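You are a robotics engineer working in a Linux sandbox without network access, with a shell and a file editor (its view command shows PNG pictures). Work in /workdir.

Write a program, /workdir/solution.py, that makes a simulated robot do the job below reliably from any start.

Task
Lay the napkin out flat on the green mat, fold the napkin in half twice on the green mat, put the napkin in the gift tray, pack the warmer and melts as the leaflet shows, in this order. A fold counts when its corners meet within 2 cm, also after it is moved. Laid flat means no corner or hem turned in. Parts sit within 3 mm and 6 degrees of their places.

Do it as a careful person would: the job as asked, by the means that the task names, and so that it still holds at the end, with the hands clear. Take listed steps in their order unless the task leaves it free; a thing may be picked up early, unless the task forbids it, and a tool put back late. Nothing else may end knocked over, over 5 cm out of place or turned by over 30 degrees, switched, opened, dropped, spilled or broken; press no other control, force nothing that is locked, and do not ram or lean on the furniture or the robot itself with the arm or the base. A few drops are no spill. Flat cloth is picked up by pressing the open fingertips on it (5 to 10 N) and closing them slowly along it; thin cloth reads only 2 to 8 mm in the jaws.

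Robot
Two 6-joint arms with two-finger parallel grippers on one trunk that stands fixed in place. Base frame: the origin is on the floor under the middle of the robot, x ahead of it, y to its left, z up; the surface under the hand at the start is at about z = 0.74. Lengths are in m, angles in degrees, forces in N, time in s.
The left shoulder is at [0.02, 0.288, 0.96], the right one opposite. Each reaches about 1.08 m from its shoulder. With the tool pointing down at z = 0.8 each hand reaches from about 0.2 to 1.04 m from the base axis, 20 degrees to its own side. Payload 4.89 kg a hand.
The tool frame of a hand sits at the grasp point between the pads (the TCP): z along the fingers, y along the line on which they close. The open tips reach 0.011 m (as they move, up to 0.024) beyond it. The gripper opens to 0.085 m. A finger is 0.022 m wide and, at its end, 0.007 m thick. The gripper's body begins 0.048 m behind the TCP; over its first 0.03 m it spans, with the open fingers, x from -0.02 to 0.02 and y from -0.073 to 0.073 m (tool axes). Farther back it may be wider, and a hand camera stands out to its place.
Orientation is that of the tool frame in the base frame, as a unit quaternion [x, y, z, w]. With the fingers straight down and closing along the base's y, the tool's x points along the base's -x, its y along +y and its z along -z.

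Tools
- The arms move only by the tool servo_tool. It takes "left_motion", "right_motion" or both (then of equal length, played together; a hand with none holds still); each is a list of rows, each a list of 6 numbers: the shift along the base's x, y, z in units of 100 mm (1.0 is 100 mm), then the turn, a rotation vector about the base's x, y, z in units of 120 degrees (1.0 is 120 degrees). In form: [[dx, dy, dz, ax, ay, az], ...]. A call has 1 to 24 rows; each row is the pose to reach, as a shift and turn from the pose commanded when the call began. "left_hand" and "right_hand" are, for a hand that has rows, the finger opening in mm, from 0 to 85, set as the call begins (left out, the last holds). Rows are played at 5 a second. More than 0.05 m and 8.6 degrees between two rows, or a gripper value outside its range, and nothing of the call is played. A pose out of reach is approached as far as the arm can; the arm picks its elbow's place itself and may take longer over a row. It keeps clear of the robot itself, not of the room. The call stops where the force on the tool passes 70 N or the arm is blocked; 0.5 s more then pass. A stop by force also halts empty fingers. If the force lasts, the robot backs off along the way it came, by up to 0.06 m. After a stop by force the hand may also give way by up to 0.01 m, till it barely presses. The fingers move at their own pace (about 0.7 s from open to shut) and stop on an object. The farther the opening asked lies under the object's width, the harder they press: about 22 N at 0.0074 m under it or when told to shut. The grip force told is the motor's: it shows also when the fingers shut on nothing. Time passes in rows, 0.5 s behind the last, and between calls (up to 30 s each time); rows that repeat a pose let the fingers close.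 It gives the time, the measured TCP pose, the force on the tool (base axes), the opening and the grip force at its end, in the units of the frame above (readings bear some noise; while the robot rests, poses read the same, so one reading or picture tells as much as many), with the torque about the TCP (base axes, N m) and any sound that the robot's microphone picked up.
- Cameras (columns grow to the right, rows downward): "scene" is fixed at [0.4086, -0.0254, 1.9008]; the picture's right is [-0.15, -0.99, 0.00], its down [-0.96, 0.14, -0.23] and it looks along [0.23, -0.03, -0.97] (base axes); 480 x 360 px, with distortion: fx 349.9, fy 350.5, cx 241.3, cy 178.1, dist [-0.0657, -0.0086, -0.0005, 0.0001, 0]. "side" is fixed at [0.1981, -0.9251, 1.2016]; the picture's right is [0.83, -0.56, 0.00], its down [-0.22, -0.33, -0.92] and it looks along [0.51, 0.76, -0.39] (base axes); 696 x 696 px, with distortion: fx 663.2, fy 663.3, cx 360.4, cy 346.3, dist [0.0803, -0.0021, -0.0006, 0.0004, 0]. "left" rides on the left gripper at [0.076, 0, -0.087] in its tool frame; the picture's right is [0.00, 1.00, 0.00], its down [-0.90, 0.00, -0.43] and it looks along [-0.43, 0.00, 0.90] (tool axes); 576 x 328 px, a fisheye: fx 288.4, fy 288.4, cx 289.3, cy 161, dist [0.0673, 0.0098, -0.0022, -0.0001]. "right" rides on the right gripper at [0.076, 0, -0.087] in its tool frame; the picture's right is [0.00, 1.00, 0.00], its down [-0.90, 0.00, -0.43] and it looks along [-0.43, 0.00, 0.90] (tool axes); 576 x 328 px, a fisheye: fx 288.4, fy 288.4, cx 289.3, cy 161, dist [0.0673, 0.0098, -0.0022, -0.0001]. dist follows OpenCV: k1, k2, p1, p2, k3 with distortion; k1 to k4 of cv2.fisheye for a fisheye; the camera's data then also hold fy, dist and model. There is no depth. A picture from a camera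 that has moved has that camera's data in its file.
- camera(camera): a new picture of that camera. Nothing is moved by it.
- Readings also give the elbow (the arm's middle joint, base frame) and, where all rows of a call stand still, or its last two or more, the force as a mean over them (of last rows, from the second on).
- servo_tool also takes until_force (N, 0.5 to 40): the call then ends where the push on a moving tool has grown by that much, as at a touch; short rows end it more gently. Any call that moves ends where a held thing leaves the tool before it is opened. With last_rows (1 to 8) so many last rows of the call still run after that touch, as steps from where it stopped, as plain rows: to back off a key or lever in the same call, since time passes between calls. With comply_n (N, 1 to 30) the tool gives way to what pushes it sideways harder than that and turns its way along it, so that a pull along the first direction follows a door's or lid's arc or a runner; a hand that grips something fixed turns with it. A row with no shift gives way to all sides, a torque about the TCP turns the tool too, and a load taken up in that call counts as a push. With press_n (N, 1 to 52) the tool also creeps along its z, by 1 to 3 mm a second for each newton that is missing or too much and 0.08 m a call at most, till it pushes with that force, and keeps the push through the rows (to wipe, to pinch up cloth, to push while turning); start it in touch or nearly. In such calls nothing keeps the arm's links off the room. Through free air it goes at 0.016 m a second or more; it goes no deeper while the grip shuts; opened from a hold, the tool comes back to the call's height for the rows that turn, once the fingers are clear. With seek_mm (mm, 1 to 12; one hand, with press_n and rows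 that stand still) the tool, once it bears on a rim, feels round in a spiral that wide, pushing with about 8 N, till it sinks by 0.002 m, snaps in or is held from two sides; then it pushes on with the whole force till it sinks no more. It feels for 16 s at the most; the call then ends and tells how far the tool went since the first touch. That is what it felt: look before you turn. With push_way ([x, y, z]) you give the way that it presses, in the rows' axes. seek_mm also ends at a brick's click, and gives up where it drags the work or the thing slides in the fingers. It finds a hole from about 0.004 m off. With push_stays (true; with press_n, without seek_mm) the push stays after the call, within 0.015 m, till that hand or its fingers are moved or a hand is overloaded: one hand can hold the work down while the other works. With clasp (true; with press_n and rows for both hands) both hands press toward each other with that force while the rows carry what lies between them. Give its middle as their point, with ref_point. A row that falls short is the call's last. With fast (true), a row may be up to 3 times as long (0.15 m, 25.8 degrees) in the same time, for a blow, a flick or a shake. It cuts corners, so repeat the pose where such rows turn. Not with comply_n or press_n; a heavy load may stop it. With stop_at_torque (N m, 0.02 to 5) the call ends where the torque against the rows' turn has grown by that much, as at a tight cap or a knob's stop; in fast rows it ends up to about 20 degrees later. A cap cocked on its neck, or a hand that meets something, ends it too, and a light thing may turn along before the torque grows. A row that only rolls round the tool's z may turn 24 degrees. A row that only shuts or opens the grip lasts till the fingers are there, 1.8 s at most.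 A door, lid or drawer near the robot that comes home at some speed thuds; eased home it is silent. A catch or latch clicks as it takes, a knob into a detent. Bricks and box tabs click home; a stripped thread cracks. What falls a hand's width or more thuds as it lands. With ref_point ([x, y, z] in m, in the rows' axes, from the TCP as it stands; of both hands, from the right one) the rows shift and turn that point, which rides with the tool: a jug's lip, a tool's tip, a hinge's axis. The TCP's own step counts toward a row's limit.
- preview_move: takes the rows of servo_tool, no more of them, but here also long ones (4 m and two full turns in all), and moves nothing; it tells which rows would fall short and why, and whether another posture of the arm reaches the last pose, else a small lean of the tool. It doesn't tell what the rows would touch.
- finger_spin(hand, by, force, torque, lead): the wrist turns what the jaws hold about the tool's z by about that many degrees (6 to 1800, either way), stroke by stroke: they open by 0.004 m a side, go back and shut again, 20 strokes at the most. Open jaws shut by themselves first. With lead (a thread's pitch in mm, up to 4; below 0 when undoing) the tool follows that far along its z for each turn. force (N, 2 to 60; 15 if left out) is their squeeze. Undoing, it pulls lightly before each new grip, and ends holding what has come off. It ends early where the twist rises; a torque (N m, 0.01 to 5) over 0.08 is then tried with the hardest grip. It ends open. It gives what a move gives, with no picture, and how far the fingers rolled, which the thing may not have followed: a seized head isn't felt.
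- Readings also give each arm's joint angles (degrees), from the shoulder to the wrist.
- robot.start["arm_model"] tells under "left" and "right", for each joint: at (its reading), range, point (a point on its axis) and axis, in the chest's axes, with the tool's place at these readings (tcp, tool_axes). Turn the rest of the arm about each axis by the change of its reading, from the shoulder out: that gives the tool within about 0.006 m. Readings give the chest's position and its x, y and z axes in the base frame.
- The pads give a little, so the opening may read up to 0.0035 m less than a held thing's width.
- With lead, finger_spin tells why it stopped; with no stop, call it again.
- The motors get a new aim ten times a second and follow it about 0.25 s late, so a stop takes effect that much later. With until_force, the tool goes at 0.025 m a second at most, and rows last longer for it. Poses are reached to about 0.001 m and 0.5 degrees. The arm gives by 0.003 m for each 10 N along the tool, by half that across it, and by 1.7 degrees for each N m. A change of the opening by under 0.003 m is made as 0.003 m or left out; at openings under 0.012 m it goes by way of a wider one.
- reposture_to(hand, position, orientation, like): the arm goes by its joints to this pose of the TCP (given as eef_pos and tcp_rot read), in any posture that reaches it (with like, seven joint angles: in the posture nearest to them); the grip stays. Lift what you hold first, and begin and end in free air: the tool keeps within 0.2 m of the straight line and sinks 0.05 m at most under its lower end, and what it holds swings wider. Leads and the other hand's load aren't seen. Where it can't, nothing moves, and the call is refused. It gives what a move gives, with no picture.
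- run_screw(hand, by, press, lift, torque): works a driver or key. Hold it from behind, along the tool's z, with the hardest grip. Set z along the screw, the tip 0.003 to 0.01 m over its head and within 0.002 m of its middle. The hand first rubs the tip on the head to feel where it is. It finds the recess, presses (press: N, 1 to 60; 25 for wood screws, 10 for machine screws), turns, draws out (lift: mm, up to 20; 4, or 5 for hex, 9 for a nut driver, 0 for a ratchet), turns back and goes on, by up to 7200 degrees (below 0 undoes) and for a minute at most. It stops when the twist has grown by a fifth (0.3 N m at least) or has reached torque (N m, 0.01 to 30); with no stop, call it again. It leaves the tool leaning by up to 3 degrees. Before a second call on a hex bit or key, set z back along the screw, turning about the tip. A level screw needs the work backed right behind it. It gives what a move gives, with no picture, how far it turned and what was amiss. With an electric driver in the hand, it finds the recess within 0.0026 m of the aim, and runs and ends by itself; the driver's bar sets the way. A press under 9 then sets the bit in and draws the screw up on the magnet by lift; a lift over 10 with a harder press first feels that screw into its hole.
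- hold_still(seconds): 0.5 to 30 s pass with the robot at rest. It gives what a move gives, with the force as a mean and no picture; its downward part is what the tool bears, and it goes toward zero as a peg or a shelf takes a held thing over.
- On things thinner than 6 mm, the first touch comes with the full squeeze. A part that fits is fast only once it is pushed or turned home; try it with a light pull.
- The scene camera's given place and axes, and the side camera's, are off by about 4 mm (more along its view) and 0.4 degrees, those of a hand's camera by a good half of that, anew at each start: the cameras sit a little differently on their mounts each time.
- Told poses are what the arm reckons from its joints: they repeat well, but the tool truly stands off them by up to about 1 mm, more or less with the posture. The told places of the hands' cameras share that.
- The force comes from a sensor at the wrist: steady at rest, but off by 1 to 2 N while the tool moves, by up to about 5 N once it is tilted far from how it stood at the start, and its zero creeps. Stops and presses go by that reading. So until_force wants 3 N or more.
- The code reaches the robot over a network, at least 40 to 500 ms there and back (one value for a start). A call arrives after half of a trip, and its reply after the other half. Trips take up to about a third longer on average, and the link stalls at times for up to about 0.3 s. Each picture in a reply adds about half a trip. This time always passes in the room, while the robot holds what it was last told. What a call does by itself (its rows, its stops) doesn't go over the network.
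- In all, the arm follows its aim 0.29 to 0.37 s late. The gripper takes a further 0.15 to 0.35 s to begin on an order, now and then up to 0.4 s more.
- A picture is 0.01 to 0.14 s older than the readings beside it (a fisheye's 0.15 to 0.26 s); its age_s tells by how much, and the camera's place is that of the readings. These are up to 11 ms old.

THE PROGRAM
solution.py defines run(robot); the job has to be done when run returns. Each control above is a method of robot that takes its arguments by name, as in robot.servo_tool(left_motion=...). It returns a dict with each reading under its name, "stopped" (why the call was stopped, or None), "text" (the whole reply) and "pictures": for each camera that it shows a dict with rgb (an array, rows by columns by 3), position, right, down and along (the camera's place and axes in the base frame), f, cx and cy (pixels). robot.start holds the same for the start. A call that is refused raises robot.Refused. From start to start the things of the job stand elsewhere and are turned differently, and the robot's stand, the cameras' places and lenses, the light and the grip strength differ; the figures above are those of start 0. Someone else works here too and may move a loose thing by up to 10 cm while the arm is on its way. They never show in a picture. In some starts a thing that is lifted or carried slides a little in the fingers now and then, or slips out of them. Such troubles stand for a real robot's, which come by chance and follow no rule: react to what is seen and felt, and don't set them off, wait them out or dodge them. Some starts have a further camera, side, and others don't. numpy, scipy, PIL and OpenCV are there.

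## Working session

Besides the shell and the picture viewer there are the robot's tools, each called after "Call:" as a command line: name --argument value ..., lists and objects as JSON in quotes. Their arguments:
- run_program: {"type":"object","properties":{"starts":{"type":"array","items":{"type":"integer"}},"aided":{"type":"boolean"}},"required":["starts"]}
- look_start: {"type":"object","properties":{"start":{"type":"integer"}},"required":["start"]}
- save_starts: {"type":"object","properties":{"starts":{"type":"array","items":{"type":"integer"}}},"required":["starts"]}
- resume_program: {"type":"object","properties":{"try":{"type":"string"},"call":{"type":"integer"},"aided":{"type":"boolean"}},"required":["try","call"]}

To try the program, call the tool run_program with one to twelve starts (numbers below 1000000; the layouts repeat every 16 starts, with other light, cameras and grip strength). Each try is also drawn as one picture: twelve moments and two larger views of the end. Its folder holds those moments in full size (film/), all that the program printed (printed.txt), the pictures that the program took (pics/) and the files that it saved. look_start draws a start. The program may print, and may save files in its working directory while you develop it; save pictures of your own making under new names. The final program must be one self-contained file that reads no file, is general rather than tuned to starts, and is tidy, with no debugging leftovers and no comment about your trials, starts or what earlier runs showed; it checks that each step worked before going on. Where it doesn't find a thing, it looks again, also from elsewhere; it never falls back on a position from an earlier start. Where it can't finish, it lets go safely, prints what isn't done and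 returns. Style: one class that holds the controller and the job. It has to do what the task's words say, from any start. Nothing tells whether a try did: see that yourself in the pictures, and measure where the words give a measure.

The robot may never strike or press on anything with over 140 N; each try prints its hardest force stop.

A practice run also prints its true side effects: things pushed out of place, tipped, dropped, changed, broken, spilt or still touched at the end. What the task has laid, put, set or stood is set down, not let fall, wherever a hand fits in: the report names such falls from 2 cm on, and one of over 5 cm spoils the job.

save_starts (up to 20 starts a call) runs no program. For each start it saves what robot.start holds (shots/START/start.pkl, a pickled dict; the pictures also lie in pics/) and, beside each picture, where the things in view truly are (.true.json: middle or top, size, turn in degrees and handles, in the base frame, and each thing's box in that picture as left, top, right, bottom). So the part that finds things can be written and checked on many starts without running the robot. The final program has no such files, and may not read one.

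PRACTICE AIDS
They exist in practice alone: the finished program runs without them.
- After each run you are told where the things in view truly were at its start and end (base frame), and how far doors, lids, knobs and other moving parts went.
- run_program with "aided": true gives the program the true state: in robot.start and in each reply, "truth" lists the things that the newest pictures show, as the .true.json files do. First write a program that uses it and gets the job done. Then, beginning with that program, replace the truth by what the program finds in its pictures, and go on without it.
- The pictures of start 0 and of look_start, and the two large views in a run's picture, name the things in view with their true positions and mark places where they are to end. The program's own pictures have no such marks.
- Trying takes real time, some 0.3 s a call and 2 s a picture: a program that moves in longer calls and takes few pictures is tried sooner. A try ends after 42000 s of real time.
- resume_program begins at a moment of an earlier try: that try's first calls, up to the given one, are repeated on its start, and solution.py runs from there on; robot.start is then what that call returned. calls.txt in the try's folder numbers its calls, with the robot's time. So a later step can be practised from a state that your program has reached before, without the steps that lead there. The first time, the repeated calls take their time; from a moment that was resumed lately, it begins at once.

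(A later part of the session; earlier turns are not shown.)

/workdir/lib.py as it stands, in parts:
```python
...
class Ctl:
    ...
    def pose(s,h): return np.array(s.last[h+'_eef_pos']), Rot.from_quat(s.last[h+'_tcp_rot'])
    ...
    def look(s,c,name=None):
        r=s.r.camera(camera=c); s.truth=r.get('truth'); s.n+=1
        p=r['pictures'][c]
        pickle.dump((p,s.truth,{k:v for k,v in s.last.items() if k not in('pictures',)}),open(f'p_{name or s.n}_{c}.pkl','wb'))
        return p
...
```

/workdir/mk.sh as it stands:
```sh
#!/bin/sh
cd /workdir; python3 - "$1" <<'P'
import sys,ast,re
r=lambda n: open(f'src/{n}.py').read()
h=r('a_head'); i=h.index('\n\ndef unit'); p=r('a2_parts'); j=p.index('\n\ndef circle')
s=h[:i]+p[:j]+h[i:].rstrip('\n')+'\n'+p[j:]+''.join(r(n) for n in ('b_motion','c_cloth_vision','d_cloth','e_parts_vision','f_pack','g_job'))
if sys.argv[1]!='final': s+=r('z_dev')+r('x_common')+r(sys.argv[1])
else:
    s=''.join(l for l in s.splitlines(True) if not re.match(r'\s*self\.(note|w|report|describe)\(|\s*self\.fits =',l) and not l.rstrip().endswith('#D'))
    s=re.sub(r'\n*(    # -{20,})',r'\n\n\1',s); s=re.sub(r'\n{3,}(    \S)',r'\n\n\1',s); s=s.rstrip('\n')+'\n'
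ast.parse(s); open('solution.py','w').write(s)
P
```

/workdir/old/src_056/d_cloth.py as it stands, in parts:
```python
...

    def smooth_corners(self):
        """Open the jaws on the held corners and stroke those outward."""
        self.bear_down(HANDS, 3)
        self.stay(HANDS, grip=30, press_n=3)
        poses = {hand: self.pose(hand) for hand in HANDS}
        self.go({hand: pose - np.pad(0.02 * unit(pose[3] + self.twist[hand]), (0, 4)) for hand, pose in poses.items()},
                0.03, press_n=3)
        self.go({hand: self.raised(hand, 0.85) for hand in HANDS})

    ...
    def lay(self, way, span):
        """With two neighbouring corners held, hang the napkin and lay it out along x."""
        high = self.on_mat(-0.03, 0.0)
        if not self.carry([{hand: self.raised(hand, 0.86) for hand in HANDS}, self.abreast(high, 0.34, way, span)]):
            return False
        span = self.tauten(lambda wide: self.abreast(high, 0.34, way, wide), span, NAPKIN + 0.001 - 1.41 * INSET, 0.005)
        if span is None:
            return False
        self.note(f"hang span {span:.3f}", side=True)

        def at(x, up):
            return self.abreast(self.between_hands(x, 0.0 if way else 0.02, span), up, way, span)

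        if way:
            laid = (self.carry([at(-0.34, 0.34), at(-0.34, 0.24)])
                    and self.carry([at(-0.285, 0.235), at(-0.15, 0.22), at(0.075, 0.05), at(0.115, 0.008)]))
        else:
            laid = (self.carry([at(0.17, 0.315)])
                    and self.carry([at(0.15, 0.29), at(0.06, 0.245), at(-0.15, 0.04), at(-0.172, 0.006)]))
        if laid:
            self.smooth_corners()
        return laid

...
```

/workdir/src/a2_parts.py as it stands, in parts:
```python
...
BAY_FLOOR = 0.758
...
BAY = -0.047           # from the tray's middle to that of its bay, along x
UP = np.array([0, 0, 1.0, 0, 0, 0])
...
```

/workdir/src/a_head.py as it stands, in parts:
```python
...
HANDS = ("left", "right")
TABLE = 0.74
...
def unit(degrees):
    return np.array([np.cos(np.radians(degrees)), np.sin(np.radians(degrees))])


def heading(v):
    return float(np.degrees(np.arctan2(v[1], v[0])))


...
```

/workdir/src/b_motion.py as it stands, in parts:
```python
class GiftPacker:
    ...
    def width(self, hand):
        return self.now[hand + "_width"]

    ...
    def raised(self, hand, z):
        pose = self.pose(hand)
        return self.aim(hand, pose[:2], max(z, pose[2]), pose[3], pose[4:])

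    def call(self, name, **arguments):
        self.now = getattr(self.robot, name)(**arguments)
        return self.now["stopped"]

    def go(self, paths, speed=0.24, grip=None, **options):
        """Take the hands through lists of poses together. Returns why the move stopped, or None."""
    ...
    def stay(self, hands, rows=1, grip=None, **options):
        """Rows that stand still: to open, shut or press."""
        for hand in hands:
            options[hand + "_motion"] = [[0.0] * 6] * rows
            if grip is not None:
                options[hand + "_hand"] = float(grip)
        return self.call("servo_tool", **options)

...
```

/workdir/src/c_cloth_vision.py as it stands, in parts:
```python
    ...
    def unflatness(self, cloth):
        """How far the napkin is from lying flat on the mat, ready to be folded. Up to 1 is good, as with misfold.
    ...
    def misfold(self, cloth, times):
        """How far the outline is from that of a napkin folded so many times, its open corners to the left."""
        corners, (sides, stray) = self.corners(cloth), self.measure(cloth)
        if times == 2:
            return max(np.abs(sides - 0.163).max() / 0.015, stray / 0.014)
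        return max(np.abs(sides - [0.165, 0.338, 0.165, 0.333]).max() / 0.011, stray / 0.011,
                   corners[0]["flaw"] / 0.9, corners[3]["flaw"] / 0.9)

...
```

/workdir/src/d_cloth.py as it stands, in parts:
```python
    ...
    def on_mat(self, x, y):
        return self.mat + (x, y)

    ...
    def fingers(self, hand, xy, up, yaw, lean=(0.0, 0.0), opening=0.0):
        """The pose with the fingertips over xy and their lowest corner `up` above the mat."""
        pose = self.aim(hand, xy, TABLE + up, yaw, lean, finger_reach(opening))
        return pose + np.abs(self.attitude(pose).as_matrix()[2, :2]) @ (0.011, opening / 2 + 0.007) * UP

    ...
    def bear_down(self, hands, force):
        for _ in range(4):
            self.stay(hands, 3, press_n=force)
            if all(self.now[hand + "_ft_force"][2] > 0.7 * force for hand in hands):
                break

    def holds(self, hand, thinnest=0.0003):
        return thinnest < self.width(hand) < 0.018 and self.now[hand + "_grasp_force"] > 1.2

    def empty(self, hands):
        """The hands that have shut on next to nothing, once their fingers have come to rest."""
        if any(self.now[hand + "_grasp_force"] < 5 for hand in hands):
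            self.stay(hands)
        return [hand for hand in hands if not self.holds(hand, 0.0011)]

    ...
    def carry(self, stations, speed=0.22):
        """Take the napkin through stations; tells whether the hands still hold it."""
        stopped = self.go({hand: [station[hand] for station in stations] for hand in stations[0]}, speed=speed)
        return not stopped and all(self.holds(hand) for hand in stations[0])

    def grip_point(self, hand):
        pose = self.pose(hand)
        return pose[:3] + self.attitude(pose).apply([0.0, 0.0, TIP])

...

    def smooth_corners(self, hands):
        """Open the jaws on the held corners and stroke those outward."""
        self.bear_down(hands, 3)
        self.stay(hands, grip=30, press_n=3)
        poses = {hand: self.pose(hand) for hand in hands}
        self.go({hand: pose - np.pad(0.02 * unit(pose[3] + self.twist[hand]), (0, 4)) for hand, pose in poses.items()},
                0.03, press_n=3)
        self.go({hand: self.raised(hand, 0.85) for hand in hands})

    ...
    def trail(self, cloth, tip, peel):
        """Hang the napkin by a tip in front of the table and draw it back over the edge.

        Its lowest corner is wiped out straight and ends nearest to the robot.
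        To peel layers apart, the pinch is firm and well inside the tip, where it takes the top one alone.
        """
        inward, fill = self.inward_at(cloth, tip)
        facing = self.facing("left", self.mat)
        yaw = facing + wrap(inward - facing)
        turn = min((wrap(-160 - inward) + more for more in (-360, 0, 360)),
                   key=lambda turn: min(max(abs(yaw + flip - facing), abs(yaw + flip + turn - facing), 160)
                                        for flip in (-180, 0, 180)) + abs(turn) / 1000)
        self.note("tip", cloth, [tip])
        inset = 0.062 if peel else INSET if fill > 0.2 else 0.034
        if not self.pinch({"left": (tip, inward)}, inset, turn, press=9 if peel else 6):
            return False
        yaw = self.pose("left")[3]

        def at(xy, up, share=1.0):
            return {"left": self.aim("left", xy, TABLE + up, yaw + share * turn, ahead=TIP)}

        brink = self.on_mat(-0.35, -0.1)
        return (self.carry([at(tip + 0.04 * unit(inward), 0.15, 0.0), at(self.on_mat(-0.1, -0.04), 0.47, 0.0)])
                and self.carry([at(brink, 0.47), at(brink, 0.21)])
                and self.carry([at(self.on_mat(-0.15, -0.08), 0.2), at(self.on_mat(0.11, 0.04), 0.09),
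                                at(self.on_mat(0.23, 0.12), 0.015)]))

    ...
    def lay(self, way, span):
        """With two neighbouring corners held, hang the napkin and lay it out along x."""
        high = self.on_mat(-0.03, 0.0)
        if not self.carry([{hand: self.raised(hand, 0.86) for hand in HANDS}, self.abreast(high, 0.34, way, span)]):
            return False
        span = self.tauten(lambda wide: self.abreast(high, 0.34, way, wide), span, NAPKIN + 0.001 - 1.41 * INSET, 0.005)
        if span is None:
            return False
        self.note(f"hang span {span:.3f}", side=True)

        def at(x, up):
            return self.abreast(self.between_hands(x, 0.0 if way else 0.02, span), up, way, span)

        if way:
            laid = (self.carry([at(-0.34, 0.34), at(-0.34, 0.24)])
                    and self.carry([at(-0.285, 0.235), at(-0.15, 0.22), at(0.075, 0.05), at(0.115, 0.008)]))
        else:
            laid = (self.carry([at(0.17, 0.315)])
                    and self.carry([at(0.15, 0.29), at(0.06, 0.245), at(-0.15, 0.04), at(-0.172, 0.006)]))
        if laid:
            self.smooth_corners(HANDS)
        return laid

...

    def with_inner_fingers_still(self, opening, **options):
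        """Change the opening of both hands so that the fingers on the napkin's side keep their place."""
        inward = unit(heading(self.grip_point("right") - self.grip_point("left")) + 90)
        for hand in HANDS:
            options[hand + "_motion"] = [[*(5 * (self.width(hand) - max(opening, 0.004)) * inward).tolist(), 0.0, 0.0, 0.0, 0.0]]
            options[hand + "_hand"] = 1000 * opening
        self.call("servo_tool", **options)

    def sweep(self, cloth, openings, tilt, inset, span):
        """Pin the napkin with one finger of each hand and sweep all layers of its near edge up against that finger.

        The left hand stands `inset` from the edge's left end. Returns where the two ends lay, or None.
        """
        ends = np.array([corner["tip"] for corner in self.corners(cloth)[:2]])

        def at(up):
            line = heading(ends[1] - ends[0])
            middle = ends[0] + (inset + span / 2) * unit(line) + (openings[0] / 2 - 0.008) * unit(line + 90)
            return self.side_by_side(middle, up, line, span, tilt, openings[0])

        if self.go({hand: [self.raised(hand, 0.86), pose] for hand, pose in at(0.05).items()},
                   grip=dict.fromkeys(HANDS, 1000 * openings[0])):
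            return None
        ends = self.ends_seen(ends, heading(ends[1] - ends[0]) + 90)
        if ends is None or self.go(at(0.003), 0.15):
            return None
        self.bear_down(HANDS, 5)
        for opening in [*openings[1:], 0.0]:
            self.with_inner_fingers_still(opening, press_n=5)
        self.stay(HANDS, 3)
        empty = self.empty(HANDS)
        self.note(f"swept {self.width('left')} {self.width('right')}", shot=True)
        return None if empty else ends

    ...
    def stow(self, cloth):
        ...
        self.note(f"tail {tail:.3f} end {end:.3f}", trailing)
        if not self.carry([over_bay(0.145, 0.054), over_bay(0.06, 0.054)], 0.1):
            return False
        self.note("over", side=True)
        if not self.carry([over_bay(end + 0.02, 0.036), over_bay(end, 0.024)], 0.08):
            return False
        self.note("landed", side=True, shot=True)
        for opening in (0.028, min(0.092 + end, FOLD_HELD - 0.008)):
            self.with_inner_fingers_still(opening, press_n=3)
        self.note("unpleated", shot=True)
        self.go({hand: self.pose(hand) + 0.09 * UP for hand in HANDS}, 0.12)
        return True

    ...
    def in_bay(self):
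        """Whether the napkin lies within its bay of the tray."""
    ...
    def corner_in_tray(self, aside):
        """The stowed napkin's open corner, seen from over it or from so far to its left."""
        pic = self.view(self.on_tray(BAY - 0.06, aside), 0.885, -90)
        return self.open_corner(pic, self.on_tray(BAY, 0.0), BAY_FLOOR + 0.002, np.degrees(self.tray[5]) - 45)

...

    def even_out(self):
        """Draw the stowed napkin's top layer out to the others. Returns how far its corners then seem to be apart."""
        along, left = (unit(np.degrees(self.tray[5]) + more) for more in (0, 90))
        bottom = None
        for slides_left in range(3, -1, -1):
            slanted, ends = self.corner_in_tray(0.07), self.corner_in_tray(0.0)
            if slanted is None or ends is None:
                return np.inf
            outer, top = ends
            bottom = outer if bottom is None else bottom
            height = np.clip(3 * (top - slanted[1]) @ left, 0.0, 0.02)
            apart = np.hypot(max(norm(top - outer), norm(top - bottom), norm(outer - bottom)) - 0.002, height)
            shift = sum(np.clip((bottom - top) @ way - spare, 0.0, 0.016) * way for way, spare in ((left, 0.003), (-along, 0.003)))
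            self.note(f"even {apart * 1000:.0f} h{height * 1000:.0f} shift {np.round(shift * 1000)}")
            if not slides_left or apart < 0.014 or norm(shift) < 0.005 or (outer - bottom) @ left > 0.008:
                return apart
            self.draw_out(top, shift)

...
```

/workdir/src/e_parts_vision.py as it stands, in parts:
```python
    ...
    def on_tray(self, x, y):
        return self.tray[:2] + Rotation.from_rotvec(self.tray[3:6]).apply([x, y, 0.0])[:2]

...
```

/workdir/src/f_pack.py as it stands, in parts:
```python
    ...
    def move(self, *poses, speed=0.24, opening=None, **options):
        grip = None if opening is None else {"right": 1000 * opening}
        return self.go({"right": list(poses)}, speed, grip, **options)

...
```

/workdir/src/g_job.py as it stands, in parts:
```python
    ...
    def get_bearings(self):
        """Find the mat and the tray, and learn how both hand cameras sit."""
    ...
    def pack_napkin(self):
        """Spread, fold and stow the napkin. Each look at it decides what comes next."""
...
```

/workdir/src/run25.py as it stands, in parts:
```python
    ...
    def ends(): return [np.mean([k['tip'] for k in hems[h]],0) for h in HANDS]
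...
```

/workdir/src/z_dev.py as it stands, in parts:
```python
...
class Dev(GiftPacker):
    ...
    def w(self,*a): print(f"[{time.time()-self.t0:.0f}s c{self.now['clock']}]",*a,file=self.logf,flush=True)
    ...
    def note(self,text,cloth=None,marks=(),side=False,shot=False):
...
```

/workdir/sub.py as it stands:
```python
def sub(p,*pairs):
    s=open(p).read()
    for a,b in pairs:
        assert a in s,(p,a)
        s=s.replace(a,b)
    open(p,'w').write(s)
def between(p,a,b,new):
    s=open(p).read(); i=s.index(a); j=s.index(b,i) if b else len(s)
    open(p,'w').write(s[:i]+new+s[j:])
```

```bash
cd /workdir && python3 - <<'P'
from sub import sub
sub('src/d_cloth.py',
('self.holds(hand, 0.0011)]','self.holds(hand, 0.00165)]'),
('''at(self.on_mat(-0.1, -0.04), 0.47, 0.0)])
                and self.carry([at(brink, 0.47)''','''at(self.on_mat(-0.1, -0.04), 0.47, 0.0)])
                and self.holds("left", 0.001) and self.carry([at(brink, 0.47)'''),
('''    def smooth_corners(self, hands):
        """Open the jaws on the held corners and stroke those outward."""
        self.bear_down(hands, 3)
        self.stay(hands, grip=30, press_n=3)
        poses = {hand: self.pose(hand) for hand in hands}
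''','''    def smooth_corners(self):
        """Open the jaws on the held corners and stroke those outward."""
        self.bear_down(HANDS, 3)
        self.stay(HANDS, grip=30, press_n=3)
        poses = {hand: self.pose(hand) for hand in HANDS}
'''),
('''                0.03, press_n=3)
        self.go({hand: self.raised(hand, 0.85) for hand in hands})''','''                0.03, press_n=3)
        self.go({hand: self.raised(hand, 0.85) for hand in HANDS})'''),
('self.smooth_corners(HANDS)','self.smooth_corners()'),
('''    def with_inner_fingers_still(self, opening, **options):
        """Change the opening of both hands so that the fingers on the napkin's side keep their place."""
        inward = unit(heading(self.grip_point("right") - self.grip_point("left")) + 90)
        for hand in HANDS:
            options[hand + "_motion"] = [[*(5 * (self.width(hand) - max(opening, 0.004)) * inward).tolist(), 0.0, 0.0, 0.0, 0.0]]
            options[hand + "_hand"] = 1000 * opening
        self.call("servo_tool", **options)
''','''    def with_one_finger_still(self, hands, way, opening, **options):
        """Change the opening of hands so that the finger which lies that way keeps its place."""
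        for hand in hands:
            shift = (self.width(hand) - max(opening, 0.004)) / 2 * unit(way)
            options[hand + "_motion"] = [[*(10 * shift).tolist(), 0.0, 0.0, 0.0, 0.0]]
            options[hand + "_hand"] = 1000 * opening
        self.call("servo_tool", **options)
'''),
('self.with_inner_fingers_still(opening, press_n=5)','self.with_one_finger_still(HANDS, heading(ends[1] - ends[0]) + 90, opening, press_n=5)'),
('self.with_inner_fingers_still(opening, press_n=3)','self.with_one_finger_still(HANDS, square + 90, opening, press_n=3)'),
('''    def even_out(self):''','''    def flatten(self, corner):
        """Crease the stowed napkin's top layers just behind their corner, against the curl that lifts it."""
        turn, gap = np.degrees(self.tray[5]), 0.05
        along, left = np.array([unit(turn), unit(turn + 90)]) @ (corner - self.on_tray(BAY, 0.0))

        def at(inside, up):
            xy = self.on_tray(BAY + max(along + 0.01, -0.087), min(left, 0.094) - inside - gap / 2 - 0.0035)
            return self.fingers("right", xy, BAY_FLOOR - TABLE + up, turn, opening=gap)

        self.move(at(0.014, 0.05), opening=gap)
        self.move(at(0.014, 0.012), speed=0.12)
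        self.move(at(0.002, 0.004), speed=0.06)
        self.bear_down(["right"], 7)
        self.note("flat pressed", shot=True)
        for opening in (0.0, gap):
            self.with_one_finger_still(["right"], turn - 90, opening, press_n=7)
            self.note(f"flat {self.width('right')}", shot=True)
        self.move(self.pose("right") + 0.06 * UP, speed=0.12)

    def even_out(self):'''),
)
P
grep -n "def stow" -A12 src/d_cloth.py | head -30; cat seq.sh
```

```text
459:    def stow(self, cloth):
460-        """Take the folded napkin by its last fold, swing it toward the tray and draw it over the rim into the bay."""
461-        ends = self.sweep(cloth, np.linspace(FOLD_HELD + 0.008, 0.016, 4), 2.3, 0.016, 0.142)
462-        if ends is None:
463-            return False
464-        start, span, line = self.grip_middle(), self.span(), heading(ends[1] - ends[0])
465-        square = np.degrees(self.tray[5])
466-
467-        def held(middle, up, way, share=1.0):
468-            return self.side_by_side(middle, up, way, span - 0.006 * share, apart=(13 * share, 5.5 * share))
469-
470-        def swung(turn):
471-            way = (self.on_tray(BAY + 0.004, 0.22) - start) * (unit(turn)[1], 1 - unit(turn)[0])
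for d in runs/$1_*; do echo -n "${d: -3}: "; grep  "\] N\|hem \|GATE [mt]" $d/log.txt | grep -o "trail L=[0-9.p]*\|corner d=[0-9.]*\|SEEN [0-9N]\|abandon\|hem [0-9]\|fetched\|GATE [mt][a-z]* [0-9.inf]*" | sed 's/trail L=0//; s/corner d=0/D/; s/SEEN /S/; s/hem /h/; s/abandon/X/; s/GATE mat /M/; s/GATE tray /T/; s/fetched/F/' | tr '\n' ' '; tail -1 $d/log.txt | cut -d']' -f1; done
```

```bash
cd /workdir && bash seq.sh 056; bash seq.sh 057
```

```text
113: SN .351 .434 D.301 S0 S1 M0.76 S2 T0.97 [1646s c629.6
114: SN .392 .423 D.301 S0 S1 M0.64 S2 T0.79 [1608s c660.3
115: SN .371 .415 D.278 S0 S1 M2.46 SN .428p .435 D.288 SN h1 SN h1 S0 S1 M0.43 S2 T0.91 [2598s c889.8
116: SN .365 .436 D.298 SN h1 S0 S1 M0.61 S2 T0.77 [1730s c704.4
117: SN .401 D.277 SN h1 S0 SN .307p .324p .322p .355p .360p .366p .391p X SN .445 D.298 SN h1 S0 SN .402p .443 D.295 S0 SN .278p .303p .299p .399p .430 D.286 SN h1 SN h1 SN h1 SN h0 SN .437 D.283 SN h1 S0 h1 S0 S1 SN .284p .305p .297p .294p .303p .286p [6325s c1700.8
118: SN .328 .432 D.297 SN h1 S0 S1 M0.36 S2 T0.64 [1822s c737.4
119: SN .412 D.257 SN h1 SN h2 SN h3 SN h1 S0 S1 M0.5 S2 T0.96 [2399s c908.1
120: SN .404 D.276 SN h1 S0 S1 M1.26 SN .396p .429 D.293 S0 S1 SN .414p .435 D.284 SN h1 S0 S1 M0.0 S2 T0.68 [3046s c861.5
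121: SN .377 .419 D.296 SN h1 SN h1 S0 S1 M0.55 S2 T0.58 [1750s c657.1
122: SN .417 D.258 SN h1 S0 S1 Minf SN .397p .449 D.298 SN h1 SN h3 SN h2 S0 S1 M2.04 SN .149p .235p .300p .319p X SN .424 D.267 X SN .315 .432 D.282 S0 S1 M0.2 S2 T0.66 [4727s c1479.0
123: SN .377 .400 .426 D.309 S0 S1 M0.72 S2 T1.01 F SN .451 D.311 SN h1 S0 S1 M0.15 S2 T0.68 [2934s c1067.3
124: SN .320 .406 D.277 SN h1 SN h2 SN h3 SN h1 S0 S1 SN .393p .425 D.271 X SN h1 X SN .435 D.279 SN h1 S0 SN .385p .437 D.289 SN h1 SN h3 X SN .349 .422 D.292 SN h1 SN h3 SN h1 X SN .330 .421 D.256 X SN .281 .430 D.298 X SN .332 .354 .388p .433 [6309s c1660.3
103: SN .417 D.278 SN h1 S0 S1 S2 [1425s c397.8
105: SN .391 .409 D.296 S0 h1 SN h1 SN h0 SN h0 SN .442 D.290 [1563s c381.8
113: SN .342 .426 D.288 SN h1 S0 SN .397p .441 D.298 [1577s c364.1
114: SN .407 D.282 SN h1 S0 S1 S2 [1443s c345.8
115: SN .301 .406 D.285 S0 SN .401p .443 X SN .327 [1575s c364.2
116: SN .312 .408 D.296 SN h1 S0 S1 S1 SN X SN [1569s c386.8
118: SN .325 .428 D.258 SN h1 S0 S1 S2 [1563s c406.1
119: SN .394 X [314s c142.9
120: SN .414 D.301 S0 S1 S2 [1157s c350.8
121: SN .328 .440 D.309 S0 S1 S1 SN .385p .411 D.297 [1574s c372.3
122: SN .394 .416 D.298 SN h1 SN h3 SN h2 SN h3 SN .440 [1567s c391.4
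123: SN .375 .402 D.299 S0 S1 S2 [1382s c374.9
```

```bash
cd /workdir && cat > src/run40.py <<'P'
def run(robot):
    c=Dev(robot); c.fits=[]; c.CAP=2750; c.leeway=lambda: 1.25
    folds_in,on_mat,even=c.folds_in,c.stagger_on_mat,c.even_out
    def logged(cloth,before):
        c.w('GATE flat %.2f f1 %.2f f2 %.2f'%(c.unflatness(cloth),c.misfold(cloth,1),c.misfold(cloth,2))); return folds_in(cloth,before)
    def mat(cloth):
        s=on_mat(cloth); c.w('GATE mat',round(float(s),2)); return s/1.25
    def trial():
        a=even(); c.w('GATE tray',round(a/0.0195,2))
        ends=c.corner_in_tray(0.0); c.note('hem before')
        if ends is not None:
            c.flatten(ends[1]); c.corner_in_tray(0.07); c.corner_in_tray(0.0); c.note('hem after')
            c.in_bay(); c.stay(['right'],10); c.look('right'); c.note('hem later')
        return np.inf
    c.folds_in,c.stagger_on_mat,c.even_out=logged,mat,trial
    try: c.get_bearings() and c.pack_napkin()
    except TimeoutError: print('cap')
P
./mk.sh run36 && cat t9.py | head -40; timeout 300 python3 t9.py 0 | tail -5; ./mk.sh run40; python3 -c "import solution"
```

```text
import sys,os,numpy as np,fake,importlib.util
sp=importlib.util.spec_from_file_location('s','/workdir/solution.py'); S=importlib.util.module_from_spec(sp); sp.loader.exec_module(S)
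os.makedirs('/tmp/f',exist_ok=True); os.chdir('/tmp/f')
M=np.array([.648,.148]); u=S.unit
FLAT=[[-.21,.18],[-.21,-.15],[.12,-.15],[.12,.18]]; HALF=[[-.19,.05],[-.19,-.112],[.145,-.112],[.145,.05]]
for j in map(int,sys.argv[1:]):
    os.chdir('/workdir'); f=fake.Fake(8,None); os.chdir('/tmp/f'); o=f.servo_tool
    def st(o=o,**a):
        n=o(**a)
        for h in S.HANDS:
            if h+'_hand' in a: n[h+'_grasp_force']=20*(a[h+'_hand']<1)
        return n
    f.servo_tool=st
    c=S.Dev(f); c.mat=M; c.fits=[]; c.LAND=0.014; c.PASSES=[(0.006,0.0),(0.016,0.012)]
    Q=[[-.02,.05],[-.02,-.112],[.145,-.112],[.145,.05]]
    def poly():
        L=open('log.txt').read()
        if ' brushed' in L: return Q
        if ' swept' in L: return [[-.05,.05],[-.05,-.112],[.145,-.112],[.145,.05]]
        return HALF if ' tips' in L else FLAT
    f.pics=lambda s,cam: fake.render(s,cam,poly(),M)
    c.tray=S.state_at([*c.on_mat(-0.066,-0.355),0.0]); c.find_tray=lambda: True; c.in_bay=(lambda o: lambda: (o(),True)[1])(c.in_bay); c.stagger_on_mat=(lambda o: lambda cl: (o(cl),0.5)[1])(c.stagger_on_mat); cit=c.corner_in_tray; K=[0]
    def cc(a):
        cit(a); K[0]+=1; b=c.on_tray(S.BAY-0.08,0.08); return np.array([b,b+(0.004,-0.02+0.005*(K[0]//2))])
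    c.corner_in_tray=cc
    S.NAPKIN_TIME=200; print(c.pack_napkin())
    os.system("grep -E 'VAR| N[0-9]|SHORT' log.txt | sed 's/TRUE.*//' | cut -c1-190")
[2s c94.2] N23 stowed 0.000  
[2s c98.8] N24 even 20 h15 shift [-1. 12.]  
[2s c111.1] N25 even 17 h15 shift [-1.  7.]  
[3s c123.2] N26 even 16 h15 shift [-1.  2.]  
True
```

```bash
cd /workdir && sed 's/S.NAPKIN_TIME=200; print(c.pack_napkin())/S.NAPKIN_TIME=200; print(c.pack_napkin()); c.flatten(c.on_tray(S.BAY-0.085,0.085)); os.system("tail -22 log.txt | cut -c1-200"); sys.exit()/' t9.py > t12.py && timeout 300 python3 t12.py 0 | tail -24; grep -c "def flatten" solution.py
```

```text
[2s c121.0]    look right 42
[2s c122.3]    servo_tool {'right_motion': 3, 'right_hand': 85.0}  |r [0.475, -0.207, 0.885][-90.0, 0.0, -0.0] F[0, 0, 0] w0.085 g0
[2s c123.2]    servo_tool {'right_motion': 1}  |r [0.475, -0.207, 0.885][-90.0, 0.0, -0.0] F[0, 0, 0] w0.085 g0
[2s c123.2]    look right 43
[3s c123.2] N26 even 16 h15 shift [-1.  2.]  TRUE open 0.21 top 0.819 [[-73, -59, 2], [-24, -151, 1], [-29, -122, 4], [66, 73, 14]]
[3s c123.2] GATE tray 0.8
[3s c126.5]    servo_tool {'right_motion': 13, 'right_hand': 50.0}  |r [0.46, -0.1645, 0.8294][-0.0, 0.0, 0.0] F[0, 0, 0] w0.05 g0
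[3s c127.8]    servo_tool {'right_motion': 3}  |r [0.46, -0.1645, 0.7914][0.0, 0.0, 0.0] F[0, 0, 0] w0.05 g0
[3s c128.9]    servo_tool {'right_motion': 2}  |r [0.46, -0.1525, 0.7834][0.0, 0.0, 0.0] F[0, 0, 0] w0.05 g0
[3s c130.2]    servo_tool {'press_n': 7, 'right_motion': 3}  |r [0.46, -0.1525, 0.7834][0.0, 0.0, 0.0] F[0, 0, 7] w0.05 g0
[3s c130.2]    look left 44
[3s c130.2]    look right 45
[3s c130.2] N27 flat pressed  TRUE open 0.21 top 0.819 [[-73, -59, 2], [-24, -151, 1], [-29, -122, 4], [66, 73, 14]]
[3s c131.1]    servo_tool {'press_n': 7, 'right_motion': 1, 'right_hand': 0.0}  |r [0.46, -0.1755, 0.7834][-0.0, 0.0, 0.0] F[0, 0, 7] w0.002 g20
[3s c131.1]    look left 46
[3s c131.1]    look right 47
[3s c131.1] N28 flat 0.002  TRUE open 0.21 top 0.819 [[-73, -59, 2], [-24, -151, 1], [-29, -122, 4], [66, 73, 14]]
[3s c132.0]    servo_tool {'press_n': 7, 'right_motion': 1, 'right_hand': 50.0}  |r [0.46, -0.1515, 0.7834][-0.0, 0.0, 0.0] F[0, 0, 7] w0.05 g0
[3s c132.0]    look left 48
[3s c132.0]    look right 49
[3s c132.0] N29 flat 0.05  TRUE open 0.21 top 0.819 [[-73, -59, 2], [-24, -151, 1], [-29, -122, 4], [66, 73, 14]]
[3s c133.5]    servo_tool {'right_motion': 4}  |r [0.46, -0.1515, 0.8434][-0.0, 0.0, 0.0] F[0, 0, 0] w0.05 g0
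True
1
```

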